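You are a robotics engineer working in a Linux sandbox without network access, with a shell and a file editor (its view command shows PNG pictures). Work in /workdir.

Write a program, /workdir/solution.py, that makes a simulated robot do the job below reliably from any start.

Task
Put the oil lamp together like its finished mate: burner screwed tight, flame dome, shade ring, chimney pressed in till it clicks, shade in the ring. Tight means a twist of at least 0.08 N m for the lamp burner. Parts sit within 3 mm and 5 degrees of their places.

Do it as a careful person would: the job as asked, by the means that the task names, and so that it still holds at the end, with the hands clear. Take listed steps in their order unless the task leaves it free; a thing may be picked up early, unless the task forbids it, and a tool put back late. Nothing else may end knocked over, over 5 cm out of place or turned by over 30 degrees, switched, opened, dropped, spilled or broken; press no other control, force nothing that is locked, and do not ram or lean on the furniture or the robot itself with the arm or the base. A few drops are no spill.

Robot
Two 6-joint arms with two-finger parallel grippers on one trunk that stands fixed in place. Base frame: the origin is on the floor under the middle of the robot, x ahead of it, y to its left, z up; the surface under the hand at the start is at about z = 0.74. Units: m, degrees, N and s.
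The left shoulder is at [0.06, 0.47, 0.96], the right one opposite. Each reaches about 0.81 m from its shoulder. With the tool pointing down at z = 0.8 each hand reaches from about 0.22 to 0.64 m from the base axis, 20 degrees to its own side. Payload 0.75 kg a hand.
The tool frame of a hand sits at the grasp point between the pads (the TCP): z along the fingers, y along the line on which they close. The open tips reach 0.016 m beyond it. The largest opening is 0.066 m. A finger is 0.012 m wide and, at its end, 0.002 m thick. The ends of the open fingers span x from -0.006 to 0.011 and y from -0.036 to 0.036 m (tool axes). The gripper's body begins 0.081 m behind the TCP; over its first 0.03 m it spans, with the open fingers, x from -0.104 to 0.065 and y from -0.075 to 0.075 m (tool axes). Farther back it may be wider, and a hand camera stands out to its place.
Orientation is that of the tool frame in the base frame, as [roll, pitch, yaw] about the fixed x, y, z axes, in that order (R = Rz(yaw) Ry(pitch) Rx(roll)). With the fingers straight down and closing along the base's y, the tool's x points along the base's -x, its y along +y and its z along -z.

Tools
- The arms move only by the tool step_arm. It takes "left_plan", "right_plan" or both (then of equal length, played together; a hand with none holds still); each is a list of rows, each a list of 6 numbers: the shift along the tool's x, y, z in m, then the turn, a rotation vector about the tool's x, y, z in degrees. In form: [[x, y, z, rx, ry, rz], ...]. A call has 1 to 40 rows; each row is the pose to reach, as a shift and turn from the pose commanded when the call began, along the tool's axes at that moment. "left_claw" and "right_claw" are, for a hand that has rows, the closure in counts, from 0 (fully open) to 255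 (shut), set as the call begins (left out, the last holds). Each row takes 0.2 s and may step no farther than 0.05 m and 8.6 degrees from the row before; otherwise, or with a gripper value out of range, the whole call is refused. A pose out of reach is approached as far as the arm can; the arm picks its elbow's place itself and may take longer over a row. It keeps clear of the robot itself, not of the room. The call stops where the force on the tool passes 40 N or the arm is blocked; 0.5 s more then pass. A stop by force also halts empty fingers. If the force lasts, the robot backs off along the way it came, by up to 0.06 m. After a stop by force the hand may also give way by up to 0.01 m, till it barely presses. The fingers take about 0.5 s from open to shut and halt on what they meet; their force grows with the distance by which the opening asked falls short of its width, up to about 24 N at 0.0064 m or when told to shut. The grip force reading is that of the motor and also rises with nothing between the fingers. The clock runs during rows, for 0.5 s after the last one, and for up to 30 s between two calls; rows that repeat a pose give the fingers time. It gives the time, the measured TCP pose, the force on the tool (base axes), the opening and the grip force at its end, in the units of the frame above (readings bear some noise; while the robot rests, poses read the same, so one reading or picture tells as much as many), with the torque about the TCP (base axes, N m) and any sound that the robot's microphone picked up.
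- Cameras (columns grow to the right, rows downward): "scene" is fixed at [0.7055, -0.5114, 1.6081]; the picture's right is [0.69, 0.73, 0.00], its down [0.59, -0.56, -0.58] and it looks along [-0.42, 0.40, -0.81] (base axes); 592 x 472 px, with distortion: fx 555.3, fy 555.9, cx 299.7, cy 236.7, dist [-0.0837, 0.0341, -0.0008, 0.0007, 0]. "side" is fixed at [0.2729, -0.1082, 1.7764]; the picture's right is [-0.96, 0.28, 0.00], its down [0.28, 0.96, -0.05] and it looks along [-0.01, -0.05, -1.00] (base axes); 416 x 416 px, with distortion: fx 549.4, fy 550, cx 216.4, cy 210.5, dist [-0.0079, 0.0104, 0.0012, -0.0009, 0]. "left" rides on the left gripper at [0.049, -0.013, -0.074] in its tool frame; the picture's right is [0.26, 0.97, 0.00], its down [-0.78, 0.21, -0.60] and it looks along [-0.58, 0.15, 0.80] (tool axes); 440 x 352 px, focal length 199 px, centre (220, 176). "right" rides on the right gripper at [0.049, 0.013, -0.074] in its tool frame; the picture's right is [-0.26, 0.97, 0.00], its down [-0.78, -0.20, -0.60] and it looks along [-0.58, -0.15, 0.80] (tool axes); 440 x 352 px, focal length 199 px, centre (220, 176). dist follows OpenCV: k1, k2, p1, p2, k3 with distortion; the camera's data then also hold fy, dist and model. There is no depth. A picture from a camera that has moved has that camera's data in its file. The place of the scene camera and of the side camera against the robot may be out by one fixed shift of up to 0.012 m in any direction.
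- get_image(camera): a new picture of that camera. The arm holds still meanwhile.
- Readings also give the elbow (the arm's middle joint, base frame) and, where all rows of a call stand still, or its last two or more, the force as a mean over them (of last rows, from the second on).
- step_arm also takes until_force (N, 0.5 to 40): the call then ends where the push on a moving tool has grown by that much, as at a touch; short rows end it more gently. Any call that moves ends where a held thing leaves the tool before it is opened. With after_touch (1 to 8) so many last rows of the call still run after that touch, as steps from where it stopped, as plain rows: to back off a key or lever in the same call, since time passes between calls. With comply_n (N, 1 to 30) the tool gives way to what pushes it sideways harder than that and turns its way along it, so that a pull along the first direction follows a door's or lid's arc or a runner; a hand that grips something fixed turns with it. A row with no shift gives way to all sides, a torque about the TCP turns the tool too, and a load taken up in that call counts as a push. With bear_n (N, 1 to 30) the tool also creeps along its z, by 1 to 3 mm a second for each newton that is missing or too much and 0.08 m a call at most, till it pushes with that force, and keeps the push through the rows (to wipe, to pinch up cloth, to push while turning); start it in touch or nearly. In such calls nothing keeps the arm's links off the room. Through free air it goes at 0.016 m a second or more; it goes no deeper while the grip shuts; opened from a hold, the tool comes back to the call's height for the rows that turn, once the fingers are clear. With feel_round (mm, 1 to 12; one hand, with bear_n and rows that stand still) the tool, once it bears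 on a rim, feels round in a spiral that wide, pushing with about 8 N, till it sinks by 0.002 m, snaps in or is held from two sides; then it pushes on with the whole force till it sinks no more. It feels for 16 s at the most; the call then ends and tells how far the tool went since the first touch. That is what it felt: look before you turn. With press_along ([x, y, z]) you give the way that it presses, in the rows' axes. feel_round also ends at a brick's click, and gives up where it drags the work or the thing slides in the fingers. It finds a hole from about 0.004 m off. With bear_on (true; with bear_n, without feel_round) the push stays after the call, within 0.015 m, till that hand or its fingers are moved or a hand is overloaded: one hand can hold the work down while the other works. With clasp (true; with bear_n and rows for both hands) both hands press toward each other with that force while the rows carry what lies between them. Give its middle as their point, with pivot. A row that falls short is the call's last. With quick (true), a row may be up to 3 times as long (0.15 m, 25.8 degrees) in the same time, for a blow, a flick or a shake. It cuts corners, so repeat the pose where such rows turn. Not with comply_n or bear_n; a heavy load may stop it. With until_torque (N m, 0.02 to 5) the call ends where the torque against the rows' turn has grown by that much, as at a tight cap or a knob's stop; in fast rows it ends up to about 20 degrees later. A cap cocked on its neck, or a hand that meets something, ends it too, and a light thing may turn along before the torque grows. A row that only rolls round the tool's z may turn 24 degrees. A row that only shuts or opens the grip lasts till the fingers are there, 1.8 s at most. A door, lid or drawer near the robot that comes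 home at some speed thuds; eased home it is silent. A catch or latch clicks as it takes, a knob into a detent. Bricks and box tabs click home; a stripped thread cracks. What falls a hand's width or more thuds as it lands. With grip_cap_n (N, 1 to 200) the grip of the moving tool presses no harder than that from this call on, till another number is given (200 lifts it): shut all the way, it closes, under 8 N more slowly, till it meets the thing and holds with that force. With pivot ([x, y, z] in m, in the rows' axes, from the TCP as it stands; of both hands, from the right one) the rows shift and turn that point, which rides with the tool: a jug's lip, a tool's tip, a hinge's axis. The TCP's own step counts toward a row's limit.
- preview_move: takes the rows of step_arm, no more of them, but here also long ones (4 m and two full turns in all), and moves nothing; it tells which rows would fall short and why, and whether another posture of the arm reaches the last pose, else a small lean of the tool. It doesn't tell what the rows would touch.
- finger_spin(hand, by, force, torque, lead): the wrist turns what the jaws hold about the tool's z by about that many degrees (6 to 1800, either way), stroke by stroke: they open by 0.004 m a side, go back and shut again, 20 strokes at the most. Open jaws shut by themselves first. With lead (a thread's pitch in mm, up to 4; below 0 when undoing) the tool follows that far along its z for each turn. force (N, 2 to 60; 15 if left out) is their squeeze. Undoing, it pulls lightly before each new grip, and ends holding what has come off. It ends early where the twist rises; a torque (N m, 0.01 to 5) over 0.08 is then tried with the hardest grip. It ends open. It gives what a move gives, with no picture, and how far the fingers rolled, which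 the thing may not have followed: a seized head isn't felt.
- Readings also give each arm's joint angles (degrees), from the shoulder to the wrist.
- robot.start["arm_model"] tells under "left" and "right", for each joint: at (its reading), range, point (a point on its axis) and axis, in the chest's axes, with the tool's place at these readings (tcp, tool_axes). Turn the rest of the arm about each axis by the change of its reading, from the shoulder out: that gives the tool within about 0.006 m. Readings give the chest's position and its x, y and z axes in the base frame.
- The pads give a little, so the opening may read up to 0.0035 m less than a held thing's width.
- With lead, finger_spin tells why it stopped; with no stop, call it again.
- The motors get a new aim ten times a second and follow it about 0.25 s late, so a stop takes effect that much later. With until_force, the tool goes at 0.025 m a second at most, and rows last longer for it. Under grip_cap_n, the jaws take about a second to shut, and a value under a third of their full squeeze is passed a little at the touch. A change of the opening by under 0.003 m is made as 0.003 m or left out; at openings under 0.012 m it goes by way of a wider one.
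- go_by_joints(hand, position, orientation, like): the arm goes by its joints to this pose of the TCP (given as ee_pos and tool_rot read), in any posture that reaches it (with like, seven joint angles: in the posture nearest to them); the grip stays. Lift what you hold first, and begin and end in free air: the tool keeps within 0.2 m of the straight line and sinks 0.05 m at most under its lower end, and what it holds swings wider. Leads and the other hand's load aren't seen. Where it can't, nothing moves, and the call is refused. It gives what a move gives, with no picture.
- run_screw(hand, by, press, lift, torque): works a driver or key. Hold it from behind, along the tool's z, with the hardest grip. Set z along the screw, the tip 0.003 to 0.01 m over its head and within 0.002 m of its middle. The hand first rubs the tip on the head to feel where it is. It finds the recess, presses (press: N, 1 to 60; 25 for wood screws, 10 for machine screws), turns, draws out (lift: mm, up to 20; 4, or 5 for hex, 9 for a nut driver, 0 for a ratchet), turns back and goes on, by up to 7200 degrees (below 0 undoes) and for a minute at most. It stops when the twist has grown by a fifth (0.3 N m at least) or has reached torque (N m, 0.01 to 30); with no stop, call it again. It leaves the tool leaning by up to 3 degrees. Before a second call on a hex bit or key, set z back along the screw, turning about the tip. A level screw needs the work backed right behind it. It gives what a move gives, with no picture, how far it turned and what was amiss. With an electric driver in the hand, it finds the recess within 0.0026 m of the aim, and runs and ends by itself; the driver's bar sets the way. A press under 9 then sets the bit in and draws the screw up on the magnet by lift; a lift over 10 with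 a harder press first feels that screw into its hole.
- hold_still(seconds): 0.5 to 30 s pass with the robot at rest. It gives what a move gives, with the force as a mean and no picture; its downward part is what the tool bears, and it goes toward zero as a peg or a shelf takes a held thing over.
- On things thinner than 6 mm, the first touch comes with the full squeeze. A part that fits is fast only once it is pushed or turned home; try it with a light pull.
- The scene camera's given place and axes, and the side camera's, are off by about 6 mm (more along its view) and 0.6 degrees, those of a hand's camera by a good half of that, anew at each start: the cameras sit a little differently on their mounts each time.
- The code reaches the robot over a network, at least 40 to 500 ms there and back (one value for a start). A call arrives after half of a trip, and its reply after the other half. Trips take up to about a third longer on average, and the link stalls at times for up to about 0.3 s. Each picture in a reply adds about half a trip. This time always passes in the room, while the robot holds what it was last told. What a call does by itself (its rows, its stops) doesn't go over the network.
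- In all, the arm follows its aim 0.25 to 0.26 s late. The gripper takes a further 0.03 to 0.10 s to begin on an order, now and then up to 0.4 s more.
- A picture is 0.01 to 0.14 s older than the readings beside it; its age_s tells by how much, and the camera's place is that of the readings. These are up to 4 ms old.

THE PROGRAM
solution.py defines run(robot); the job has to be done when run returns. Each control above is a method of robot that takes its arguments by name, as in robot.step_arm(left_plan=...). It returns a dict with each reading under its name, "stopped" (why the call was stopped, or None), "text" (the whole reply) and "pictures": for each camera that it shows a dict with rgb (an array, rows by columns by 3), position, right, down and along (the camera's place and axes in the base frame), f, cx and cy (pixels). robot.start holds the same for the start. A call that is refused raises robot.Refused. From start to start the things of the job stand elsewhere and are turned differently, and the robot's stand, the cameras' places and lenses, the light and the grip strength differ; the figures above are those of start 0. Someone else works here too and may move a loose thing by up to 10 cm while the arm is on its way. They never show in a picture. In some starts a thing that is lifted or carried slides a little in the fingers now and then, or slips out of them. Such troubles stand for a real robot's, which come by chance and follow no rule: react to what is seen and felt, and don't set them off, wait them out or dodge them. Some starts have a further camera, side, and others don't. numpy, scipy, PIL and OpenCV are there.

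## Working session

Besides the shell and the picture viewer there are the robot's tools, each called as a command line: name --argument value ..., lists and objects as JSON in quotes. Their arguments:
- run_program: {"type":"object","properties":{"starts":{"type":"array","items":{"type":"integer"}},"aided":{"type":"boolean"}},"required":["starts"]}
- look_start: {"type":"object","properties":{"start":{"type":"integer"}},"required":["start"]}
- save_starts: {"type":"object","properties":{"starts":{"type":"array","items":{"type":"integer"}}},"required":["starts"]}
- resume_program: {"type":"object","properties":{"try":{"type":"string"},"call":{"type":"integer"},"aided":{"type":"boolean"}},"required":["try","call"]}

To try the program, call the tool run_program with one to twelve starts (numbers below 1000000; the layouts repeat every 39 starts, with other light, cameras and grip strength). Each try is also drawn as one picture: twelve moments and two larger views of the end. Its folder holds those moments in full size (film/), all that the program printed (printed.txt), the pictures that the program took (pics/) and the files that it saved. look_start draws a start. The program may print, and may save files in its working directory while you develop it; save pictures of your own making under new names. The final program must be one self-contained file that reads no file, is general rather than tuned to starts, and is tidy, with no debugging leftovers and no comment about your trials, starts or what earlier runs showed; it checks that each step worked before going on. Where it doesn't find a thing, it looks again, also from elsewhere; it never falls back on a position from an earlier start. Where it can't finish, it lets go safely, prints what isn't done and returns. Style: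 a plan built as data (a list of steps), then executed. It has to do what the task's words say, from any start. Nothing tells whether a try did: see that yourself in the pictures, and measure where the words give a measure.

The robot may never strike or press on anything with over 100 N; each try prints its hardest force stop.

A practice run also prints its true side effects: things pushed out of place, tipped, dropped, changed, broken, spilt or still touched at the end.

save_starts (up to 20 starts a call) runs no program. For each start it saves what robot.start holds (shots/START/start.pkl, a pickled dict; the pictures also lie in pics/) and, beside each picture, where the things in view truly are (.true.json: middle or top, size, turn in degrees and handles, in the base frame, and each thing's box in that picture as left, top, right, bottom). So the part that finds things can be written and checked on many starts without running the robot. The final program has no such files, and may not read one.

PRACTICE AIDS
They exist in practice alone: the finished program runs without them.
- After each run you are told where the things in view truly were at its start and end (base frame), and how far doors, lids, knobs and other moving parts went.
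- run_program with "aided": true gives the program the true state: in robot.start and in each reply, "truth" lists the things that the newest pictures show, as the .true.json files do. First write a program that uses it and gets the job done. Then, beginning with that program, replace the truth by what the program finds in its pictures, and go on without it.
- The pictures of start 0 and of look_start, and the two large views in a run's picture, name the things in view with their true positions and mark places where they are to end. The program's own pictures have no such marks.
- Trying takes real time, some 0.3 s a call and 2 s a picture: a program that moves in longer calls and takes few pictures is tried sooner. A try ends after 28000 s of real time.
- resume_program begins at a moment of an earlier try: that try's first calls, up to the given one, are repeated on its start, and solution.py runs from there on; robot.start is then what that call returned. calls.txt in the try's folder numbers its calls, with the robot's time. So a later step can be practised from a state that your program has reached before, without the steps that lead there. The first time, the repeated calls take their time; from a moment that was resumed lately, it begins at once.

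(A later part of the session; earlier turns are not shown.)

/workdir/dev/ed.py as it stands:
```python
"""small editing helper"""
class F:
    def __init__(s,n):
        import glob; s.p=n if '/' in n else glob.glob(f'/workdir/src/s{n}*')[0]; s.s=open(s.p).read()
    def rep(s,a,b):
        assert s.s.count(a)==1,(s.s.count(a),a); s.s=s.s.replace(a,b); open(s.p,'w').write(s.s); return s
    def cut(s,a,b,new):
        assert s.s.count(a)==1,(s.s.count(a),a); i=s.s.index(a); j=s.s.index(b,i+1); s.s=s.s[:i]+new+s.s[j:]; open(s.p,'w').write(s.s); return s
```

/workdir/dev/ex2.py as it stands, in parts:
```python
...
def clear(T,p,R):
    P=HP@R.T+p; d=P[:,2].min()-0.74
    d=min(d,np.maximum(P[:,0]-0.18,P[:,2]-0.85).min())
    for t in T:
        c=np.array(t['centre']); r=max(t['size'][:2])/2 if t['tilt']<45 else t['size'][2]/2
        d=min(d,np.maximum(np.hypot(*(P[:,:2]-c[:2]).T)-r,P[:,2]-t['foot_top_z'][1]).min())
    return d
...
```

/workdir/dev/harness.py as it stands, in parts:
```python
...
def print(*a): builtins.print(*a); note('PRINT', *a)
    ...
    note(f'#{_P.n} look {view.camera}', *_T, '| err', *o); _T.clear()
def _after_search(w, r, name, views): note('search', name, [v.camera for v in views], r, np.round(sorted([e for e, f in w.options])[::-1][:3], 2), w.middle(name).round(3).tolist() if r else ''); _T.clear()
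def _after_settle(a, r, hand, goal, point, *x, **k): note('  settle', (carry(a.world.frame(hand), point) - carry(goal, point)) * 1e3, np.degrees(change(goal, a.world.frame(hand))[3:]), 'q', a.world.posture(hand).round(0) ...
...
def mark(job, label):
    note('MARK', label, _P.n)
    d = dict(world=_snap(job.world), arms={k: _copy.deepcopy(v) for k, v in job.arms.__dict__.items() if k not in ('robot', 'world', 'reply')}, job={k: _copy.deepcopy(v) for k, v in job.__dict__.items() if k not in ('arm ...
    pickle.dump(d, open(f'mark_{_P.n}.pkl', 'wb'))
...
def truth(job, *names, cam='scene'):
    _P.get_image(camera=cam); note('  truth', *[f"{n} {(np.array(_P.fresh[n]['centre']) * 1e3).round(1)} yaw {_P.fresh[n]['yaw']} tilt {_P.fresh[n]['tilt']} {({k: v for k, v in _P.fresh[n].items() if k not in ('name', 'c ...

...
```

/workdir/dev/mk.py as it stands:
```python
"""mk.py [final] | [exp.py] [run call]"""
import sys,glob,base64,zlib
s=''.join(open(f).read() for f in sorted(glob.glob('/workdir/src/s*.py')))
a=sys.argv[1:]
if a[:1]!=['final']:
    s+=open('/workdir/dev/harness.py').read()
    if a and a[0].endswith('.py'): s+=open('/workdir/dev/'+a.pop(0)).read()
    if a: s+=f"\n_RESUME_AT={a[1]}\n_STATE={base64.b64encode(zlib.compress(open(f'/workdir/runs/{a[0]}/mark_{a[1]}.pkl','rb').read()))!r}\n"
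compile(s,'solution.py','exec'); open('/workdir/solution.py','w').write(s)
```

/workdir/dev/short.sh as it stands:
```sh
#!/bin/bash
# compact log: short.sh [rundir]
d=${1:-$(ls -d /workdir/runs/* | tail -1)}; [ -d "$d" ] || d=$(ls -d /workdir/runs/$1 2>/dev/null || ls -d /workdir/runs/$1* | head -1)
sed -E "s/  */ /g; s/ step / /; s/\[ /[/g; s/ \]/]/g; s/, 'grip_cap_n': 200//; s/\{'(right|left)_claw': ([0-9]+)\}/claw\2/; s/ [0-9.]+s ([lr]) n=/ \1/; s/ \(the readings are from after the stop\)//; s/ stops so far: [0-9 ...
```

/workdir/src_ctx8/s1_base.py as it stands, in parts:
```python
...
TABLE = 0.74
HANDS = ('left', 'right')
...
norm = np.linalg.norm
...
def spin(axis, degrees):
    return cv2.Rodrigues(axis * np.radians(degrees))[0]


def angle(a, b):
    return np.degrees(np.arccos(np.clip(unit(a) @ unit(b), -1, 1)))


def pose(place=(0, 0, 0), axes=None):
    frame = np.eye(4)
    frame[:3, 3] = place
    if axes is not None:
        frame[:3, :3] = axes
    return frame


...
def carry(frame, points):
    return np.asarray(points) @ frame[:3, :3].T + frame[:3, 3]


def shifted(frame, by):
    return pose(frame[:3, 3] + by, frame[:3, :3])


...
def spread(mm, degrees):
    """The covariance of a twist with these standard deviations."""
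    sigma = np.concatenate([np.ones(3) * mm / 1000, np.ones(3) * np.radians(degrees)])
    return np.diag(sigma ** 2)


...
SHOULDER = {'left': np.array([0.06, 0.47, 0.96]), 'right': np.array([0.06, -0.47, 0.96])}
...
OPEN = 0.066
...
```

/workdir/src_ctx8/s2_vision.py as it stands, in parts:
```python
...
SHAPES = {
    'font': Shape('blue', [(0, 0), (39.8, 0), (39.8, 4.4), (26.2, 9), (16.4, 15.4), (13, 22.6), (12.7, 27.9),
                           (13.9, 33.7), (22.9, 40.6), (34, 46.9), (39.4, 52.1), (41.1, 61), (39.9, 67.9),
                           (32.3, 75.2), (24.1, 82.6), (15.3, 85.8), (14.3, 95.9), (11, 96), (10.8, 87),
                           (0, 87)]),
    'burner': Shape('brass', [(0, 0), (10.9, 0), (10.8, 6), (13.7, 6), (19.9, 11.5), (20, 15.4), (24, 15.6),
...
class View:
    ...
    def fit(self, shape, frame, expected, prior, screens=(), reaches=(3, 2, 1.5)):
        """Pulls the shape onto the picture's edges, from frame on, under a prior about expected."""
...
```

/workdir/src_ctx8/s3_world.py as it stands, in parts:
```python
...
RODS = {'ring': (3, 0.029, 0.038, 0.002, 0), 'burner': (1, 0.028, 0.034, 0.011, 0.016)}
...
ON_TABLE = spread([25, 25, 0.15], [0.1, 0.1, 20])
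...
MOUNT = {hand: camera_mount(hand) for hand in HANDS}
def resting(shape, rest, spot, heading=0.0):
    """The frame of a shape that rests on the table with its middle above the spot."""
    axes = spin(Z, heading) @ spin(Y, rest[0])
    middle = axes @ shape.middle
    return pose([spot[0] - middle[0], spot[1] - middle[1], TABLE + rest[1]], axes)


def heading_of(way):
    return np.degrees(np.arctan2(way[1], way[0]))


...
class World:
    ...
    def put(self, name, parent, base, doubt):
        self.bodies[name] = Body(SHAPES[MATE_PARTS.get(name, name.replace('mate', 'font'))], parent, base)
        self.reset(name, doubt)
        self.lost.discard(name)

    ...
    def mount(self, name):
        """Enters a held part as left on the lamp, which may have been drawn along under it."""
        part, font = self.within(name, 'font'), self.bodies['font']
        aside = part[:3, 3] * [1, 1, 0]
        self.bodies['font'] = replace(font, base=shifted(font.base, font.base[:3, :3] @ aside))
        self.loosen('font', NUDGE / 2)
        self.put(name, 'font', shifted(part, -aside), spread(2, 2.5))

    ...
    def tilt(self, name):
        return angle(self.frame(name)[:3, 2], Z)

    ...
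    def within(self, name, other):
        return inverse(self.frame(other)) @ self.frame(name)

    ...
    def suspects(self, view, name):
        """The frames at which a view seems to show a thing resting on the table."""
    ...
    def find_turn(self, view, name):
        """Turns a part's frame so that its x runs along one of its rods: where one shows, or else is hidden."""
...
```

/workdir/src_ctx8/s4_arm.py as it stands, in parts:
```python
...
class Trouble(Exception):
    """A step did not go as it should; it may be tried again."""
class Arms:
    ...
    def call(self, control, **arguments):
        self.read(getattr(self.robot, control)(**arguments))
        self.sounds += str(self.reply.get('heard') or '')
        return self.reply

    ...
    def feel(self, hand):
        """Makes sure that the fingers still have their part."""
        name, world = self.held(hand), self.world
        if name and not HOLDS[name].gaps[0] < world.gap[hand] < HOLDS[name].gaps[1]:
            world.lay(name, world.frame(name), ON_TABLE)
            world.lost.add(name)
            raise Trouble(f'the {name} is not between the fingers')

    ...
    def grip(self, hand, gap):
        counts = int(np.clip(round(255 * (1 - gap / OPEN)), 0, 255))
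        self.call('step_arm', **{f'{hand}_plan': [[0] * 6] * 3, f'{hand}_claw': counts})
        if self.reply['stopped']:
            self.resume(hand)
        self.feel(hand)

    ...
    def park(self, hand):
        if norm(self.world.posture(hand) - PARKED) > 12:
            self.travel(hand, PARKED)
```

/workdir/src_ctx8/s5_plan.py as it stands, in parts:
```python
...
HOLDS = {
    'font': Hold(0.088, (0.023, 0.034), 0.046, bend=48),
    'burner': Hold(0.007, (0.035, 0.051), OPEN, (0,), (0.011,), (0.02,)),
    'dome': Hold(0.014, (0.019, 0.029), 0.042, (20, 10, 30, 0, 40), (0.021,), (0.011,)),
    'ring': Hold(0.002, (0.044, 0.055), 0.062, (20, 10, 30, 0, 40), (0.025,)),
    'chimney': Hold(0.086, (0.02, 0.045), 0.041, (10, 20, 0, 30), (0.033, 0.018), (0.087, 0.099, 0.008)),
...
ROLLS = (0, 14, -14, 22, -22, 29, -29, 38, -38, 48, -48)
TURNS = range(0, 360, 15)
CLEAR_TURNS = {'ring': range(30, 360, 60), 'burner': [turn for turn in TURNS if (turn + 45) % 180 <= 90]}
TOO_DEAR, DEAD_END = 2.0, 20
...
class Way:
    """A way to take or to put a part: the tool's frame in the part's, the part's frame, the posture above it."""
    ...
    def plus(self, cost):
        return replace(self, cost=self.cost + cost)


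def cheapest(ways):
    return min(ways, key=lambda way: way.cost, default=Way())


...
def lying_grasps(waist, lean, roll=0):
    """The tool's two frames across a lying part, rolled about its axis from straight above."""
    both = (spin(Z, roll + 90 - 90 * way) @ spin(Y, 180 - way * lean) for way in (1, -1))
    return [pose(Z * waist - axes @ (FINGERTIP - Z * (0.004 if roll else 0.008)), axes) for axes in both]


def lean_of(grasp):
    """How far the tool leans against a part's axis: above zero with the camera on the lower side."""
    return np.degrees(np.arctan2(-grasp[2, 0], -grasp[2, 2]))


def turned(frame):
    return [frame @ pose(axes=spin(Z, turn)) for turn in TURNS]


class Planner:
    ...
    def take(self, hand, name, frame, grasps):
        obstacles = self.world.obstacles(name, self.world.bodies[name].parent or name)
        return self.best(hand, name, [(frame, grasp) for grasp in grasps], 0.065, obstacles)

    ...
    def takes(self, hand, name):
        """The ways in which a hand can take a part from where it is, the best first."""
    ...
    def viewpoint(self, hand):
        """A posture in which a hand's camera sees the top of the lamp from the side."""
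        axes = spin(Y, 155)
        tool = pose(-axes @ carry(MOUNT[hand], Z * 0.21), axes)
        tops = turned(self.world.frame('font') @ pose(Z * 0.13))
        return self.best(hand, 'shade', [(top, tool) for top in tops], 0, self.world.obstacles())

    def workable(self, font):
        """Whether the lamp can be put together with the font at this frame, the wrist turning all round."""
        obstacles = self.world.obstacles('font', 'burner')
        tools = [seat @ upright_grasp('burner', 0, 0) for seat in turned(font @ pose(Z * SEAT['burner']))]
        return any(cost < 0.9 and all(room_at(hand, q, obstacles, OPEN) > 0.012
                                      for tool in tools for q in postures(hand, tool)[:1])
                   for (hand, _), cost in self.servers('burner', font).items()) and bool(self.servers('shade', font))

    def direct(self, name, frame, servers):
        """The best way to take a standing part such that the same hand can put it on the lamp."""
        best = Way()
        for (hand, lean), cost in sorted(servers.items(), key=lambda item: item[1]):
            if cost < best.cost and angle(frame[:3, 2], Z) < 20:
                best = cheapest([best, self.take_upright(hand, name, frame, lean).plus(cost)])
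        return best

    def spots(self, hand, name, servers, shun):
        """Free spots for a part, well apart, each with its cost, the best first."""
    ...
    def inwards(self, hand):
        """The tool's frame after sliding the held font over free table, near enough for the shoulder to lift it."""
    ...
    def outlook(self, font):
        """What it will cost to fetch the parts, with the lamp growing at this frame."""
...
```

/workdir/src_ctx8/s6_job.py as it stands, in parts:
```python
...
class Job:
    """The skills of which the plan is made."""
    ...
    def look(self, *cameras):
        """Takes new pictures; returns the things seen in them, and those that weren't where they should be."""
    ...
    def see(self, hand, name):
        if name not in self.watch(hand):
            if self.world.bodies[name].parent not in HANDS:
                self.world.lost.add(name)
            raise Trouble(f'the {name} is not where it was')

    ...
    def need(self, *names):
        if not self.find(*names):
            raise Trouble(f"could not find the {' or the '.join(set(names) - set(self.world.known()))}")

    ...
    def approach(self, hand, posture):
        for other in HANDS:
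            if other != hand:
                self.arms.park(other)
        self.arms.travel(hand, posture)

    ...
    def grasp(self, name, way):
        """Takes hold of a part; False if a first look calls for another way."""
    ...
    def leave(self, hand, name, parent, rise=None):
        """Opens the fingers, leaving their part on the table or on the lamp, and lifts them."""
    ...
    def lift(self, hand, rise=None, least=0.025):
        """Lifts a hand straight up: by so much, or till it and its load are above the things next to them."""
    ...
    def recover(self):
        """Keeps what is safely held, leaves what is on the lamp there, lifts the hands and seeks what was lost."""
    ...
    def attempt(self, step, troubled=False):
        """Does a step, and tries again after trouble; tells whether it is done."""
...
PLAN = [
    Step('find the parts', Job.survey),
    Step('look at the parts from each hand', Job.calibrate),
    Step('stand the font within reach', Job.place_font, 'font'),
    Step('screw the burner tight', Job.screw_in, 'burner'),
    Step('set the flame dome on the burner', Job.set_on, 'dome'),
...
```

```bash
cd /workdir/dev && python3 - <<'E'
from ed import F
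f=F('3')
f.cut("# The ways a part can rest on the table","# The ring's spokes","""# The leans of its axis at which a thing can rest on the table, and further ones after it has toppled.
RESTS = {'font': [0], 'burner': [0], 'dome': [0], 'ring': [0], 'shade': [0], 'chimney': [97.5, 0], 'mate': [0]}
TOPPLED = {'burner': [50, 115, 180], 'dome': [90, 180]}
""")
f.rep("SWIVELS = {'dome': 0.003, 'ring': 0.003, 'chimney': 0.008}","SWIVELS = {'burner': 0.008, 'dome': 0.003, 'ring': 0.003, 'chimney': 0.008}")
f.rep("NUDGE = spread(","PROPPED = spread([0, 0, 1.5], [5, 5, 0])\nNUDGE = spread(")
f.cut("def resting(","def heading_of",'''def resting(shape, lean, spot, heading=0.0):
    """The frame of a shape that touches the table with its middle above the spot."""
    axes = spin(Z, heading) @ spin(Y, lean)
    middle, depth = axes @ shape.middle, (shape.start @ -axes[2, ::2]).max()
    return pose([spot[0] - middle[0], spot[1] - middle[1], TABLE + depth], axes)


''')
f.rep("""        self.finger_fits, self.turn_known, self.stood = dict.fromkeys(HANDS, 0), set(), []
""","""        self.finger_fits, self.stood = dict.fromkeys(HANDS, 0), []
        self.upset, self.studied = set(), set()
""")
f.cut("    def lay(self","    def mount(",'''    def lose(self, name):
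        """Notes that a thing has gone from its place, and may have toppled if it is of that kind."""
        self.lost.add(name)
        self.upset |= {name} & set(TOPPLED)

    def rests(self, name):
        return RESTS[name] + (TOPPLED[name] if name in self.upset else [])

    def rested(self, name, frame):
        """The frame, as near to this one as can be, in which a thing rests on the table."""
        shape = SHAPES[name.replace('mate', 'font')]
        lean = min(self.rests(name), key=lambda lean: abs(lean - angle(frame[:3, 2], Z)))
        heading = heading_of(frame[:3, 2] if lean % 180 else frame[:3, 0])
        return resting(shape, lean, carry(frame, shape.middle), heading)

    def lay(self, name, frame, doubt):
        """Enters a thing as resting on the table; a toppled burner may be propped up by its wheel."""
        frame = self.rested(name, frame)
        self.put(name, None, frame, doubt + PROPPED * (name == 'burner' and frame[2, 2] < 0.9))

''')
f.rep("""            for rest in RESTS[name]:
                for heading in range(0, 360, 24) if rest[0] % 180 else [0]:
                    frame = shifted(resting(shape, rest, spot, heading), Z * rise)
""","""            for lean in self.rests(name):
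                for heading in range(0, 360, 24) if lean % 180 else [0]:
                    frame = shifted(resting(shape, lean, spot, heading), Z * rise)
""")
f.cut("                    rest = min(RESTS[name], key=lambda r:","        return suspects","                    suspects.append(self.rested(name, fit.frame))\n")
f.rep("""        self.put(name, None, frame, ON_TABLE / 4)
        self.stood.append(self.middle(name)[:2])
        self.turn_known.discard(name)
""","""        self.lay(name, frame, ON_TABLE / 4)
        self.stood.append(self.middle(name)[:2])
        self.studied.discard(name)
""")
f.rep("        self.turn_known.discard(name)\n","        self.studied.discard(name)\n")
f.rep("        self.turn_known.add(name)\n","")
f=F('4')
f.rep("            world.lost.add(name)\n","            world.lose(name)\n")
f=F('5')
f.rep("turns = CLEAR_TURNS[name] if name in self.world.turn_known else TURNS","turns = CLEAR_TURNS.get(name, TURNS) if name in self.world.studied else TURNS")
f.rep("""            ways = []
            for choice, waist""","""            ways, rolls = [], {roll: abs(roll) / 20 for roll in ROLLS} if tilt < 160 else dict.fromkeys(TURNS, 0)
            for choice, waist""")
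f.rep(""".plus(0.15 * rank + abs(roll) / 20 + choice)
                            for rank, slant in enumerate(SLANTS) for roll in ROLLS""",""".plus(0.15 * rank + rolls[roll] + choice)
                            for rank, slant in enumerate(SLANTS) for roll in rolls""")
f.cut("    def places(","    def inwards(",'''    def places(self, hand, name, shun=None):
        """Free places from which a part can go on to the lamp, each as its cost and its frames, the best first.

        A toppled part that can't be turned all the way is let go a little short of its rest, and rocks into it."""
        world, shape, places = self.world, SHAPES[name], []
        servers = {} if name == 'font' else self.servers(name, world.frame('font'))
        for (cost, spot), lean in itertools.product(self.spots(hand, name, servers, shun), world.rests(name)):
            turns, frame = TURNS, resting(shape, lean, spot)
            if lean:
                grasps = lying_grasps(HOLDS[name].waists[0], lean - SLANTS[0])
                turns = [t for t in TURNS if self.take(hand, name, resting(shape, lean, spot, t), grasps).cost < 0.7]
                cost += 2.6 + abs(lean - RESTS[name][0]) / 30
            elif name != 'font':
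                cost += min(self.direct(name, frame, servers).cost, DEAD_END)
            else:
                cost += self.outlook(frame) if len(places) < 5 and norm((spot - SHOULDER[hand])[:2]) < 0.57 else np.inf
            if cost < np.inf:
                places += [(cost + short / 25, [resting(shape, lean + short, spot, turn) for turn in turns])
                           for short in ((0, 25) if name in world.upset else (0,))]
        return sorted(places, key=lambda place: place[0])

    def onto_table(self, hand, name, grasp, places):
        best, obstacles = Way(), self.world.obstacles(name)
        from_above = pose(axes=spin(Z, -heading_of(grasp[:3, 2])))
        for cost, frames in places:
            if cost < best.cost:
                way = self.best(hand, name, [(frame @ from_above, grasp) for frame in frames], 0.04, obstacles)
                best = cheapest([best, way.plus(cost)])
        return best

''')
f=F('6')
f.rep("                self.world.lost.add(name)\n            raise","                self.world.lose(name)\n            raise")
f.rep("""        self.see(hand, name)
        if name in RODS and name not in world.turn_known and world.tilt(name) < 20:
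            world.find_turn(self.views[0], name)
            return False
""","""        if name in {*RODS, *world.upset} - world.studied:
            self.study(hand, name)
            return False
        self.see(hand, name)
""")
f.rep("    def seek(self, name):",'''    def study(self, hand, name):
        """Makes out from close by how a part that may have toppled lies, and how a standing one is turned."""
        world = self.world
        if name in world.upset:
            world.lose(name)
            self.look(hand)
            if not self.seek(name):
                raise Trouble(f'the {name} is not where it was')
        else:
            self.see(hand, name)
        if name in RODS and world.tilt(name) < 20:
            world.find_turn(self.views[0], name)
        world.studied.add(name)

    def seek(self, name):''')
f.rep("""        self.leave(hand, name, None)
        self.see(hand, name)
""","""        self.leave(hand, name, None)
        world.studied -= world.upset
        self.see(hand, name)
""")
E
cat > e11.py <<'E'

_drops = {'dome': 2, 'burner': 2}
def _pick(job, name, way, old=Job.pick):
    r = old(job, name, way)
    if r and _drops.get(name) and job.world.tilt(name) < 20 and abs(lean_of(job.world.within(way.hand, name))) < 45:
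        _drops[name] -= 1
        job.lift(way.hand, 0.02)
        job.arms.call('step_arm', **{f'{way.hand}_plan': [[0] * 6] * 5, f'{way.hand}_claw': 0})
        truth(job, name); truth(job, name, cam=way.hand)
        t = _P.truth[name]; builtins.print('DROP', name, t['tilt'])
        if t['tilt'] > 20: _drops[name] = 0
        mark(job, 'dropped')
        job.arms.feel(way.hand)
    return r
Job.pick = _pick
PLAN[:] = PLAN[:5]
E
sed -i "s/w.middle(name).round(3).tolist() if r else ''); _T.clear()/(w.middle(name).round(3).tolist(), round(w.tilt(name))) if r else '', 'true tilt', _P.truth.get(name, {}).get('tilt'), [(round(float(e), 2), round(angle(f[:3, 2], Z))) for e, f in sorted(w.options, key=lambda o: -o[0])[:6]] if name in w.upset else ''); _T.clear()/" harness.py
sed -i "s/+ (f\"t{angle(w.frame(n)\[:3, 2\], Z):.1f}\/{t\['tilt'\]}\" if w.bodies\[n\].parent else '')/+ (f\"t{angle(w.frame(n)[:3, 2], Z):.1f}\/{t['tilt']}\" if w.bodies[n].parent or n in w.upset else '')/" harness.py
cd .. && python3 dev/mk.py e11.py && cat dev/t_plan.py | head -40
```

```text
"""plans every layout from the truth"""
from ld import *
globals().update(load('s1_base.py','s2_vision.py','s3_world.py','s4_arm.py','s5_plan.py'))
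import tr
np.set_printoptions(linewidth=200,suppress=True,precision=2)
class R: pass
def setup(i):
    r=R(); r.start=tr.load(i); a=Arms(r); w=a.world; T=tr.truth(i)
    for h in HANDS: w.joints[h]=PARKED.copy()
    for n,t in TRUE.items():
        if t not in T: continue
        t=T[t]; c=np.array(t['centre'])
        if n=='chimney': w.put(n,None,resting(SHAPES[n],RESTS[n][0],c,HEAD[i]),ON_TABLE)
        else: w.put(n,None,pose([c[0],c[1],TABLE]),ON_TABLE)
    w.stood=[w.middle(n)[:2] for n in w.bodies]
    for c in a.cameras: w.joints={h:np.delete(r.start[h+'_joint angles'],2) for h in HANDS}; w.map_table(w.view(c,r.start['pictures'][c])); w.joints={h:PARKED.copy() for h in HANDS}
    if 'mate' in w.bodies:
        for part,kind in MATE_PARTS.items(): w.put(part,'mate',pose(Z*SEAT[kind]),spread(.5,.3))
    return a,w,Planner(w)
import os
if os.path.exists('/workdir/out/head.pkl'): HEAD=pickle.load(open('/workdir/out/head.pkl','rb'))
else:
    import t_start; HEAD={}
    for i in range(39):
        st=tr.load(i); st,w,V=t_start.start(i,[c for c in('scene','side') if c in st['pictures']])
        HEAD[i]=heading_of(w.frame('chimney')[:3,2]) if w.search('chimney',V) else 0.0
    pickle.dump(HEAD,open('/workdir/out/head.pkl','wb'))
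def lean(way): return round(lean_of(way.grasp))
for i in eval(sys.argv[1]):
    NAME='font'; t0=time.time(); a,w,p=setup(i); o=[]
    def move(n,way,shun=None):
        if way.cost==np.inf: o.append(f'{n[:2]}:STUCK'); return False
        put=p.onto_table(way.hand,n,way.grasp,p.places(way.hand,n,shun)); w.lay(n,put.frame,ON_TABLE)
        o.append(f'{n[:2]}>{way.hand[0]}{lean(way)}({way.cost:.1f}){w.middle(n)[:2]}'+('L' if w.tilt(n)>20 else '')); return True
    if p.font_should_move(): move('font',p.relay('font'))
    for n in('burner','dome','ring','chimney','shade'):
        NAME=n
        if n not in w.bodies: o.append(n+'?'); continue
        for k in range(4):
            way,straight=p.route(n)
```

run_program --starts '[0,8,9,38,13,15]' --aided true

```text
start 0: the program ran to its end; ended at 513 s after 199 calls; force stops 0; side effects: none; picture: runs/038_start0/film.png
truly, at the start (base frame, m): china lamp font middle [0.447, -0.204, 0.788], turned -74.0 degrees; flame dome middle [0.402, -0.116, 0.753], turned 82.0 degrees; shade ring middle [0.505, -0.012, 0.744], turned -53.0 degrees; lamp shade middle [0.465, -0.384, 0.774], turned -4.0 degrees; lamp burner middle [0.283, -0.115, 0.76], turned -24.0 degrees; lamp chimney middle [0.278, -0.407, 0.76], turned 40.0 degrees; cracked idler wheel middle [0.398, 0.245, 0.745], turned -90.0 degrees; new idler wheel middle [0.308, 0.25, 0.745], turned -90.0 degrees; green scrap tray middle [0.513, 0.225, 0.751], turned -90.0 degrees; finished oil lamp middle [0.698, -0.12, 0.851], turned -120.0 degrees; tent card middle [0.678, 0.0, 0.765], turned -90.0 degrees
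truly, at the end (base frame, m): china lamp font middle [0.447, -0.204, 0.788], turned -74.0 degrees; flame dome middle [0.402, -0.116, 0.753], turned 82.0 degrees; shade ring middle [0.505, -0.012, 0.744], turned -53.0 degrees; lamp shade middle [0.465, -0.384, 0.774], turned -4.0 degrees; lamp burner middle [0.312, -0.041, 0.76], turned -46.0 degrees; lamp chimney middle [0.278, -0.407, 0.76], turned 40.0 degrees; portable record player middle [0.428, 0.44, 0.796], turned -90.0 degrees; turntable platter middle [0.368, 0.668, 0.76], turned -90.0 degrees; new idler wheel middle [0.308, 0.25, 0.745], turned -90.0 degrees; cracked idler wheel middle [0.398, 0.245, 0.745], turned -90.0 degrees
Trouble when I came to screw the burner tight: the burner is not between the fingers.
Trouble when I came to screw the burner tight: a straight move leaves the reach of the arm.
Trouble when I came to screw the burner tight: a straight move leaves the reach of the arm.
Trouble when I came to screw the burner tight: a straight move leaves the reach of the arm.
Trouble when I came to screw the burner tight: the burner is not where it was.
Trouble when I came to screw the burner tight: the burner is not where it was.
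Trouble when I came to screw the burner tight: the burner is not where it was.
Not done: screw the burner tight; set the flame dome on the burner.

start 8: the program ran to its end; ended at 719 s after 336 calls; force stops 0; side effects: nl burner is still touched; picture: runs/038_start8/film.png
truly, at the start (base frame, m): china lamp font middle [0.276, -0.07, 0.788], turned -52.0 degrees; flame dome middle [0.296, -0.169, 0.753], turned -91.0 degrees; shade ring middle [0.43, 0.066, 0.744], turned 109.0 degrees; lamp shade middle [0.297, -0.321, 0.774], turned 139.0 degrees; lamp burner middle [0.424, -0.197, 0.76], turned -24.0 degrees; lamp chimney middle [0.416, -0.089, 0.76], turned 38.0 degrees; cracked idler wheel middle [0.348, 0.295, 0.745], turned -90.0 degrees; green scrap tray middle [0.463, 0.275, 0.751], turned -90.0 degrees; new idler wheel middle [0.258, 0.3, 0.745], turned -90.0 degrees; finished oil lamp middle [0.648, -0.07, 0.851], turned -120.0 degrees; tent card middle [0.628, 0.05, 0.765], turned -90.0 degrees
truly, at the end (base frame, m): china lamp font middle [0.276, -0.07, 0.788], turned -52.0 degrees; flame dome middle [0.296, -0.169, 0.753], turned -91.0 degrees; shade ring middle [0.497, -0.304, 0.744], turned 119.0 degrees; lamp shade middle [0.297, -0.321, 0.774], turned 139.0 degrees; lamp burner middle [0.22, 0.473, 1.018], turned -92.0 degrees; lamp chimney middle [0.441, -0.112, 0.759], turned -43.0 degrees; portable record player middle [0.378, 0.49, 0.796], turned -90.0 degrees; new idler wheel middle [0.258, 0.3, 0.745], turned -90.0 degrees; cracked idler wheel middle [0.348, 0.295, 0.745], turned -90.0 degrees; turntable platter middle [0.318, 0.718, 0.76], turned -90.0 degrees; green scrap tray middle [0.463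, 0.275, 0.751], turned -90.0 degrees
DROP burner 34
Trouble when I came to screw the burner tight: the burner is not between the fingers.
Trouble when I came to screw the burner tight: the burner is not where it was.
Trouble when I came to screw the burner tight: the burner is not where it was.
Trouble when I came to screw the burner tight: the burner is not between the fingers.
Trouble when I came to screw the burner tight: the burner is not between the fingers.
Trouble when I came to screw the burner tight: the burner is not where it was.
Trouble when I came to screw the burner tight: the burner is not between the fingers.
Not done: screw the burner tight; set the flame dome on the burner.

start 9: the program ran to its end; ended at 756 s after 299 calls; force stops 0; side effects: none; picture: runs/038_start9/film.png
truly, at the start (base frame, m): china lamp font middle [0.35, -0.1, 0.788], turned 177.0 degrees; flame dome middle [0.479, -0.103, 0.753], turned -128.0 degrees; shade ring middle [0.335, 0.163, 0.744], turned 79.0 degrees; lamp shade middle [0.385, -0.251, 0.774], turned -143.0 degrees; lamp burner middle [0.354, 0.039, 0.76], turned 48.0 degrees; lamp chimney middle [0.518, -0.189, 0.76], turned 23.0 degrees; finished oil lamp middle [0.648, 0.03, 0.851], turned -120.0 degrees; new idler wheel middle [0.258, 0.4, 0.745], turned -90.0 degrees; cracked idler wheel middle [0.348, 0.395, 0.745], turned -90.0 degrees
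truly, at the end (base frame, m): china lamp font middle [0.35, -0.1, 0.788], turned 177.0 degrees; flame dome middle [0.479, -0.103, 0.753], turned -128.0 degrees; shade ring middle [0.494, 0.178, 0.744], turned 136.0 degrees; lamp shade middle [0.385, -0.251, 0.774], turned -143.0 degrees; lamp burner middle [0.34, 0.013, 0.759], turned 20.0 degrees; lamp chimney middle [0.518, -0.189, 0.76], turned 23.0 degrees; new idler wheel middle [0.258, 0.4, 0.745], turned -90.0 degrees; cracked idler wheel middle [0.348, 0.395, 0.745], turned -90.0 degrees; green scrap tray middle [0.463, 0.375, 0.751], turned -90.0 degrees
DROP burner 50
Trouble when I came to screw the burner tight: the burner is not between the fingers.
Trouble when I came to screw the burner tight: the burner is not where it was.
Trouble when I came to screw the burner tight: the burner is not where it was.
Trouble when I came to screw the burner tight: the burner is not where it was.
Trouble when I came to screw the burner tight: the burner is not where it was.
Trouble when I came to screw the burner tight: the burner is not between the fingers.
Trouble when I came to screw the burner tight: the burner is not where it was.
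Not done: screw the burner tight; set the flame dome on the burner.

start 38: the program ran to its end; ended at 714 s after 261 calls; force stops 0; side effects: none; picture: runs/038_start38/film.png
truly, at the start (base frame, m): china lamp font middle [0.446, -0.187, 0.788], turned -150.0 degrees; flame dome middle [0.448, -0.082, 0.753], turned -99.0 degrees; shade ring middle [0.397, 0.09, 0.744], turned 150.0 degrees; lamp shade middle [0.283, -0.376, 0.774], turned 71.0 degrees; lamp burner middle [0.365, -0.044, 0.76], turned -9.0 degrees; lamp chimney middle [0.304, -0.21, 0.76], turned 155.0 degrees; cracked idler wheel middle [0.398, 0.245, 0.745], turned -90.0 degrees; new idler wheel middle [0.308, 0.25, 0.745], turned -90.0 degrees; green scrap tray middle [0.513, 0.225, 0.751], turned -90.0 degrees; finished oil lamp middle [0.698, -0.12, 0.851], turned -120.0 degrees; tent card middle [0.678, 0.0, 0.765], turned -90.0 degrees
truly, at the end (base frame, m): china lamp font middle [0.446, -0.187, 0.788], turned -150.0 degrees; flame dome middle [0.448, -0.082, 0.753], turned -99.0 degrees; shade ring middle [0.398, 0.09, 0.744], turned 150.0 degrees; lamp shade middle [0.283, -0.376, 0.774], turned 71.0 degrees; lamp burner middle [0.447, -0.332, 0.759], turned -135.0 degrees; lamp chimney middle [0.304, -0.21, 0.76], turned 155.0 degrees; portable record player middle [0.428, 0.44, 0.796], turned -90.0 degrees; new idler wheel middle [0.308, 0.25, 0.745], turned -90.0 degrees; cracked idler wheel middle [0.398, 0.245, 0.745], turned -90.0 degrees
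DROP burner 0
Trouble when I came to screw the burner tight: the burner is not between the fingers.
DROP burner 50
Trouble when I came to screw the burner tight: the burner is not between the fingers.
Trouble when I came to screw the burner tight: the burner is not where it was.
Trouble when I came to screw the burner tight: the burner is not where it was.
Trouble when I came to screw the burner tight: the burner is not between the fingers.
Trouble when I came to screw the burner tight: the burner is not where it was.
Trouble when I came to screw the burner tight: the burner is not where it was.
Not done: screw the burner tight; set the flame dome on the burner.

start 13: the program ran to its end; ended at 120 s after 50 calls; force stops 0; side effects: none; picture: runs/038_start13/film.png
truly, at the start (base frame, m): china lamp font middle [0.441, -0.18, 0.788], turned 97.0 degrees; flame dome middle [0.448, -0.293, 0.753], turned 102.0 degrees; shade ring middle [0.585, -0.031, 0.744], turned 108.0 degrees; lamp shade middle [0.464, -0.432, 0.774], turned 125.0 degrees; lamp burner middle [0.451, -0.055, 0.76], turned -106.0 degrees; lamp chimney middle [0.622, -0.323, 0.76], turned -176.0 degrees; new idler wheel middle [0.358, 0.2, 0.745], turned -90.0 degrees; cracked idler wheel middle [0.448, 0.195, 0.745], turned -90.0 degrees; green scrap tray middle [0.563, 0.175, 0.751], turned -90.0 degrees; finished oil lamp middle [0.748, -0.17, 0.851], turned -120.0 degrees
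truly, at the end (base frame, m): china lamp font middle [0.441, -0.18, 0.788], turned 97.0 degrees; flame dome middle [0.448, -0.293, 0.753], turned 102.0 degrees; shade ring middle [0.585, -0.031, 0.744], turned 108.0 degrees; lamp shade middle [0.464, -0.432, 0.774], turned 125.0 degrees; lamp burner middle [0.32, -0.042, 0.759], turned -79.0 degrees; lamp chimney middle [0.622, -0.323, 0.76], turned -176.0 degrees; portable record player middle [0.478, 0.39, 0.796], turned -90.0 degrees; new idler wheel middle [0.358, 0.2, 0.745], turned -90.0 degrees
DROP burner 50
Trouble when I came to screw the burner tight: the burner is not between the fingers.
Trouble when I came to screw the burner tight: there is no way to move the ring.
Trouble when I came to screw the burner tight: there is no way to move the ring.
Trouble when I came to screw the burner tight: there is no way to move the ring.
Trouble when I came to screw the burner tight: there is no way to move the ring.
Trouble when I came to screw the burner tight: there is no way to move the ring.
Trouble when I came to screw the burner tight: there is no way to move the ring.
Not done: screw the burner tight; set the flame dome on the burner.

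start 15: the program ran to its end; ended at 1125 s after 475 calls; force stops 0; side effects: none; picture: runs/038_start15/film.png
truly, at the start (base frame, m): china lamp font middle [0.398, -0.087, 0.788], turned 80.0 degrees; flame dome middle [0.203, -0.233, 0.753], turned -118.0 degrees; shade ring middle [0.487, 0.078, 0.744], turned -90.0 degrees; lamp shade middle [0.466, -0.297, 0.774], turned 66.0 degrees; lamp burner middle [0.357, 0.13, 0.76], turned -128.0 degrees; lamp chimney middle [0.26, -0.122, 0.76], turned -74.0 degrees; finished oil lamp middle [0.648, -0.02, 0.851], turned -120.0 degrees; cracked idler wheel middle [0.348, 0.345, 0.745], turned -90.0 degrees; new idler wheel middle [0.258, 0.35, 0.745], turned -90.0 degrees; green scrap tray middle [0.463, 0.325, 0.751], turned -90.0 degrees; tent card middle [0.628, 0.1, 0.765], turned -90.0 degrees
truly, at the end (base frame, m): china lamp font middle [0.398, -0.087, 0.788], turned 80.0 degrees; flame dome middle [0.203, -0.233, 0.753], turned -118.0 degrees; shade ring middle [0.487, 0.078, 0.744], turned -90.0 degrees; lamp shade middle [0.466, -0.297, 0.774], turned 66.0 degrees; lamp burner middle [0.331, -0.285, 0.76], turned -118.0 degrees; lamp chimney middle [0.26, -0.122, 0.76], turned -74.0 degrees; portable record player middle [0.378, 0.54, 0.796], turned -90.0 degrees; new idler wheel middle [0.258, 0.35, 0.745], turned -90.0 degrees; cracked idler wheel middle [0.348, 0.345, 0.745], turned -90.0 degrees; green scrap tray middle [0.463, 0.325, 0.751], turned -90.0 degrees; turntable platter middle [0.318, 0.768, 0.76], turned -90.0 degrees
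DROP burner 50
Trouble when I came to screw the burner tight: the burner is not between the fingers.
Trouble when I came to screw the burner tight: the burner is not where it was.
Trouble when I came to screw the burner tight: the burner is not where it was.
Trouble when I came to screw the burner tight: the burner is not between the fingers.
Trouble when I came to screw the burner tight: the burner is not where it was.
Trouble when I came to screw the burner tight: there is no way to take the burner.
Trouble when I came to screw the burner tight: the burner is not where it was.
Not done: screw the burner tight; set the flame dome on the burner.
```

```bash
cd /workdir && dev/short.sh 038_start0 | awk '/STEP screw/{f=1} f' | grep -v '^#[0-9]* [lr][0-9]* \[.*g[0-9.]*$' | sed -E 's/ (fo|sh|ms|ma|ch|ri|do)!?:[^ ]*//g; s/ (fo|sh|ch|ri|do)\[[^]]*\](t[0-9.\/]*)?//g' | cut -c1-200 | head -70
```

```text
STEP screw the burner tight
>> pick burner ('right',0.37,0,[58.0,25.0,101.0,0.0,53.0,-2.0])
#10 r3 claw0 [300.6 -227.1 1069.1] g66.0
fingers right True [0.8 3.02 2.98]
#12 look right bu:0.94/1.0/3 | err bu[4.7 -2.9 0.]
turn burner 0.54 0.0 -27 -24.0
>> pick burner ('right',0.49,0,[58.0,25.0,102.0,-0.0,53.0,-50.0])
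#13 r3 claw0 [281.7 -110.6 828.4] g66.0
#15 look right bu:0.91/1.0/2 | err bu[4.8 -3.1 0.]
 settle [-0.87 -0.14 0.3] [-0.13 0.01 0.34] q [58. 28. 103. -0. 50. -50.]
#17 look right bu:0.88/1.0/1 | err bu[4.8 -3.1 0.]
 settle [0.18 0.87 0.46] [0.28 0.06 -0.13] q [58. 33. 103. 0. 44. -50.]
#20 look right bu:0.80/1.0/1 | err bu[4.5 -3.3 0.]
#21 r3 claw255 [279.2 -111.6 764.1] g46.3
#22 look right bu:0.88/0.8/1 | err bu[4.4 -3.1 -0.3]t0.6/0
#23 r9 [280.8 -111.3 803.2] g0.0 stopped in row 7 (right hand): the held thing left the tool
PRINT Trouble when I came to screw the burner tight: the burner is not between the fingers.
>> recover
#24 r3 claw31 [280.3 -111.1 803.2] g57.7
#26 look right | err
search burner ['right'] True [0.68 0.65 0.51] ([0.289,-0.113,0.757],178) true tilt 0 [(0.68,180),(0.65,0),(0.51,50),(0.23,50),(0.16,50),(0.15,115)]
>> pick burner ('right',7.4,148,[64.0,47.0,68.0,-14.0,96.0,-24.0])
#27 r3 claw0 [282.8 -107.3 862.9] g65.8
#28 71.1s go_b r n=0 [283.4 -107.9 862.7] g65.8
#30 look right | err
search burner ['right'] True [0.68 0.66 0.29] ([0.289,-0.112,0.757],176) true tilt 0 [(0.68,180),(0.66,0),(0.29,50),(0.2,50),(0.2,115),(0.2,50)]
>> pick burner ('right',7.26,146,[57.0,47.0,67.0,-0.0,97.0,-3.0])
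#31 r3 claw0 [286.4 -102.8 831.] g65.8
#33 look right bu:0.99/1.0/2 | err bu[4.7 -3.3 -3.3]t176.5/0
 settle [-0.03 0.92 0.8] [-0.08 0.08 -0.29] q [58. 51. 66. -0. 94. -2.]
#36 look right bu:0.93/1.0/1 | err bu[4.8 -3.2 -3.6]t176.8/0
 settle [0.01 0.78 -0.12] [0.29 -0.25 -0.05] q [58. 54. 66. -1. 91. -2.]
#42 look right bu:0.93/0.9/6 | err bu[5.2 -1.9 -3.8]t178.1/2
 settle [-0.14 0.94 0.07] [0.13 0.11 0.19] q [57. 56. 63. -0. 94. -2.]
#45 look right bu:0.95/0.9/19 | err bu[1.8 -0.4 -3.9]t178.0/4
 settle [-0.11 0.84 1.31] [-0.01 -0.07 -0.12] q [56. 56. 63. 1. 94. -2.]
#47 look right bu:0.94/0.9/1 | err bu[3.1 -1.4 -3.9]t178.1/0
#48 r3 claw255 [299.1 -105.8 764.4] g46.0
#49 look right bu:0.97/0.7/0 | err bu[2.6 -1.1 -4.]t178.6/1
#51 look right bu:0.96/0.7/0 | err bu[4.2 -2. -3.9]t179.2/1
>> set_down right burner
#53 look right bu:0.99/0.7/1 | err bu[3.9 1.4 -1.7]t115.6/64
#55 look right bu:0.97/0.7/0 | err bu[4.1 1.3 -2.4]t115.4/64
 misfit [-135.68 130.08 -61.09] 114.7
>> leave right burner None
 press 0 moved [0.01 -0. 0. 0.13 -0.06 -0.06] lag [0.05 0.38 0. 0.27 0.01 -0.04]
#58 r3 claw0 [307.8 -61.8 772.] g66.0
#60 look right bu!:0.45/1.0/-1 | err
#61 look scene | err
#62 look side | err
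search burner ['right','scene','side'] True [0.47 0.08 0.05] ([0.309,-0.038,0.76],0) true tilt 0 [(0.47,0),(0.08,115),(0.05,50),(0.04,115),(0.02,115),(0.01,50)]
>> pick burner ('right',0.3,0,[60.0,38.0,78.0,0.0,64.0,-45.0])
#64 r3 claw0 [309.3 -61.6 812.1] g66.0
#66 look right bu:0.74/1.0/0 | err
search burner ['right'] True [0.64 0.55 0.31] ([0.308,-0.04,0.757],179) true tilt 0 [(0.64,180),(0.55,50),(0.31,115),(0.27,115),(0.26,50),(0.16,115)]
>> pick burner ('right',7.45,149,[50.0,29.0,100.0,40.0,41.0,-83.0])
#67 r3 claw0 [303. -35.1 827.] g66.0
#69 look right bu:0.74/1.0/5 | err bu[4.3 -2.6 -3.5]t179.0/0
 settle [0.64 -0.41 1.86] [-0.04 -0.21 0.15] q [49. 33. 101. 48. 37. -92.]
#71 look right bu:0.68/1.0/15 | err bu[4.2 -2.2 -3.6]t177.1/0
 settle [1.2 -0.66 1.12] [-0.21 -0.31 0.07] q [49. 38. 101. 54. 36. -102.]
#74 look right bu!:0.44/1.0/-1 | err
#75 look scene | err
#76 look side | err
search burner ['right','scene','side'] True [0.48 0.25 0.21] ([0.308,-0.037,0.76],0) true tilt 0 [(0.48,0),(0.25,50),(0.21,50),(0.14,50),(0.11,115),(0.08,115)]
PRINT Trouble when I came to screw the burner tight: a straight move leaves the reach of the arm.
>> recover
#78 r3 claw0 [308.1 -42. 766.7] g66.0
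#80 look right bu:0.83/1.0/1 bu:0.70/1.0/1 | err bu[3.6 -0.9 0.]t0.0/0
>> pick burner ('right',0.3,0,[60.0,38.0,78.0,-0.0,64.0,-15.0])
```

```bash
cd /workdir && cat > dev/sh2.sh <<'E'
#!/bin/bash
# sh2.sh run part(2 letters): log with only that part's fits
o=$(echo "fo|sh|ms|ma|ch|ri|do|bu" | sed "s/|$2//; s/^$2|//")
/workdir/dev/short.sh $1 | awk '/MARK dropped|left the tool/{f=1} f' | grep -v '^#[0-9]* [lr][0-9]* \[.*g[0-9.]*$' | grep -v ' settle\| press 0\|>> leave\| misfit' | sed -E "s/ ($o)!?:[^ ]*//g; s/ ($o)\[[^]]*\](t[0-9.\/]*)?//g" | grep -v 'look [a-z]* | err$' | cut -c1-200
E
chmod +x dev/sh2.sh; dev/sh2.sh 038_start9 bu | head -60
```

```text
MARK dropped 35
PRINT Trouble when I came to screw the burner tight: the burner is not between the fingers.
>> recover
#36 r3 claw0 [353.1 37.8 825.] g65.9
search burner ['right'] True [0.45 0.32 0.26] ([0.337,0.054,0.76],50) true tilt 50 [(0.45,50),(0.32,115),(0.26,50),(0.21,115),(0.16,0),(0.16,180)]
>> pick burner ('left',3.37,28,[56.0,27.0,101.0,0.0,31.0,-1.0])
#39 l3 claw0 [220.4 459.8 1025.3] g65.9
fingers left True [-3.98 2.45 2.11]
search burner ['left'] True [0.57 0.54 0.4] ([0.335,0.056,0.761],48) true tilt 50 [(0.57,50),(0.54,0),(0.4,115)]
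>> pick burner ('left',3.33,26,[56.0,26.0,102.0,1.0,30.0,-1.0])
#43 l3 claw0 [343.4 52.6 835.2] g65.9
#45 look left bu:0.86/1.0/1 | err bu[-2.9 1.4 2.1]t48.4/50
#47 look left bu:0.85/1.0/0 | err bu[-3. 1.3 2.1]t48.6/50
#49 look left bu:0.80/1.0/7 | err bu[-2.8 1.4 2.2]t48.8/50
#50 l3 claw255 [339.8 59.2 771.7] g46.4
#51 look left bu:0.80/0.7/4 | err bu[-2.9 2.6 1.8]t52.0/50
#53 look left bu:0.79/0.8/1 | err bu[-2.9 1.9 1.4]t52.3/50
>> set_down left burner
#55 look left bu:0.82/0.7/1 | err bu[-3.5 -0.8 1.1]t0.3/5
#57 look left bu:0.82/0.7/0 | err bu[-4.8 -0.5 0.9]t0.9/4
#60 l3 claw0 [365.6 42.7 770.9] g65.5
#62 look left bu:0.74/1.0/4 | err bu[-3.3 -1.1 0.]t0.0/0
>> pick burner ('right',1.27,0,[60.0,59.0,37.0,-0.0,83.0,99.0])
#63 r3 claw0 [223.6 -469.1 1025.8] g65.9
search burner ['right'] True [0.66 0.62 0.58] ([0.353,0.04,0.756],180) true tilt 0 [(0.66,180),(0.62,0),(0.58,50),(0.51,50),(0.31,115),(0.24,50)]
>> pick burner ('left',8.62,150,[44.0,43.0,75.0,33.0,68.0,74.0])
#67 l3 claw0 [218.7 463.6 1022.7] g65.5
#70 look left bu:0.95/1.0/3 | err bu[-2.4 -0.6 -5.2]t179.4/0
#73 look left bu:1.00/1.0/1 | err bu[-2.6 -0.6 -5.5]t179.0/0
#77 look left bu:0.86/1.0/8 | err bu[-1.1 -0.5 -5.4]t179.8/6
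#78 l3 claw255 [366.1 44.5 767.7] g46.4
#79 look left bu:0.95/0.7/5 | err bu[-2.2 -0.8 -5.4]t176.3/1
#81 look left bu:0.99/0.7/0 | err bu[-2.5 -0.7 -5.7]t176.7/1
>> set_down left burner
#83 look left bu:0.89/0.7/1 | err bu[-8. -3.3 -2.]t115.0/68
#85 look left bu:0.97/0.7/1 | err bu[-7.9 -3. -2.]t115.0/67
#88 l3 claw0 [344. 41.5 776.3] g65.9
#90 look left bu!:0.26/1.0/-1 | err
search burner ['left','scene','side'] True [0.45 0.43 0.39] ([0.318,0.024,0.76],0) true tilt 0 [(0.45,0),(0.43,0),(0.39,115),(0.37,115),(0.36,180),(0.36,180)]
>> pick burner ('right',0.63,0,[62.0,51.0,54.0,0.0,76.0,17.0])
#94 r3 claw0 [222.2 -467.4 1026.3] g65.9
#97 look right bu:0.67/1.0/1 | err
search burner ['right'] True [0.67 0.54 0.42] ([0.318,0.024,0.757],179) true tilt 0 [(0.67,180),(0.54,50),(0.42,50),(0.22,115),(0.21,115),(0.13,115)]
>> pick burner ('left',9.17,149,[48.0,45.0,70.0,32.0,75.0,66.0])
#98 l3 claw0 [217.8 463.5 1022.3] g65.9
#101 look left bu:0.93/1.0/3 | err bu[-3.5 0.4 -4.5]t179.4/0
#103 look left bu:0.93/1.0/2 | err bu[-3.6 0.5 -5.1]t179.4/0
#106 look left bu:0.94/1.0/1 | err bu[-3.5 0.4 -5.1]t179.7/0
#107 l3 claw255 [332.5 27.8 767.4] g46.4
#108 look left bu:0.95/0.8/5 | err bu[-2.8 0.4 -5.4]t174.8/0
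#110 look left bu:0.98/0.7/2 | err bu[-3.8 -0.4 -5.8]t175.6/0
>> set_down left burner
#112 look left bu:0.94/0.8/1 | err bu[-9.4 -1.9 -5.2]t115.0/70
#114 look left bu:0.96/0.7/1 | err bu[-9.1 -2.6 -4.4]t115.2/70
#117 l3 claw0 [343.4 40.3 775.5] g65.9
#119 look left bu!:0.23/1.0/-1 | err
search burner ['left','scene','side'] True [0.43 0.43 0.42] ([0.337,0.176,0.762],110) true tilt 0 [(0.43,115),(0.43,0),(0.42,0),(0.3,180),(0.29,180),(0.24,50)]
PRINT Trouble when I came to screw the burner tight: the burner is not where it was.
>> recover
#123 l3 claw0 [342.4 42.2 814.6] g65.9
```

```bash
cd /workdir/dev && python3 - <<'E'
from ed import F
f=F('5')
f.cut("    def viewpoint(","    def workable(",'''    def viewpoint(self, hand, target, turns=TURNS):
        """A posture in which a hand's camera sees a point from the side, from one of these directions."""
        axes = spin(Y, 155)
        tool = pose(-axes @ carry(MOUNT[hand], Z * 0.21), axes)
        pairs = [(pose(target, spin(Z, turn)), tool) for turn in turns]
        return self.best(hand, 'shade', pairs, 0, self.world.obstacles())

''')
f=F('6')
f.rep("way = cheapest(self.planner.viewpoint(hand) for hand in HANDS)","top = carry(self.world.frame('font'), Z * 0.13)\n        way = cheapest(self.planner.viewpoint(hand, top) for hand in HANDS)")
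E
cat > e12.py <<'E'

def experiment(robot):
    job = Job(robot); w = job.world; S = []
    for step in PLAN[:2]: job.attempt(step)
    def views(name):
        t = dict(_P.truth[name]); ns = []; c = np.array(t['centre']) + np.random.uniform(-0.008, 0.008, 3) * [1, 1, 0]
        w.lay(name, pose([c[0], c[1], TABLE]), ON_TABLE)
        way = cheapest(job.planner.viewpoint(h, w.middle(name) + Z * 0.025) for h in HANDS)
        if way.cost == np.inf: return
        hand, first = way.hand, heading_of(way.frame[:3, 0])
        ways = [way, job.planner.viewpoint(hand, w.middle(name) + Z * 0.025, [first + d for d in range(60, 301, 15)]), cheapest(job.planner.takes(hand, name))]
        for way in ways:
            if way.cost < np.inf:
                job.arms.grip(hand, OPEN); job.approach(hand, way.posture); w.lost.add(name); job.look(hand); w.lost.discard(name); ns.append(_P.n)
            else: ns.append(None)
        S.append((name, ns, dict(_P.truth[name]))); builtins.print(name, _P.truth[name]['tilt'], end='; ')
        pickle.dump(S, open('samples.pkl', 'wb'))
    for name in ('dome', 'burner'):
        for h in (0, 0.035, 0.045, 0.06):
            try:
                if h:
                    for _ in range(4):
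                        w.upset.clear(); job.need(name)
                        way = cheapest(x for hand in HANDS for x in job.planner.takes(hand, name))
                        if way.cost == np.inf: raise Trouble('no way')
                        if job.grasp(name, way): break
                    job.lift(way.hand, h)
                    job.arms.call('step_arm', **{f'{way.hand}_plan': [[0] * 6] * 5, f'{way.hand}_claw': 0})
                    w.lay(name, w.frame(name), ON_TABLE); w.lost.add(name)
                    job.arms.park(way.hand); job.look(*job.arms.cameras)
                if not h or _P.truth[name]['tilt'] > 20: views(name)
                if _P.truth[name]['tilt'] > 20: break
                w.lost.add(name)
            except Trouble as e:
                builtins.print(name, e); job.recover(); break
E
cd .. && python3 dev/mk.py e12.py
```

```text
(no output)
```

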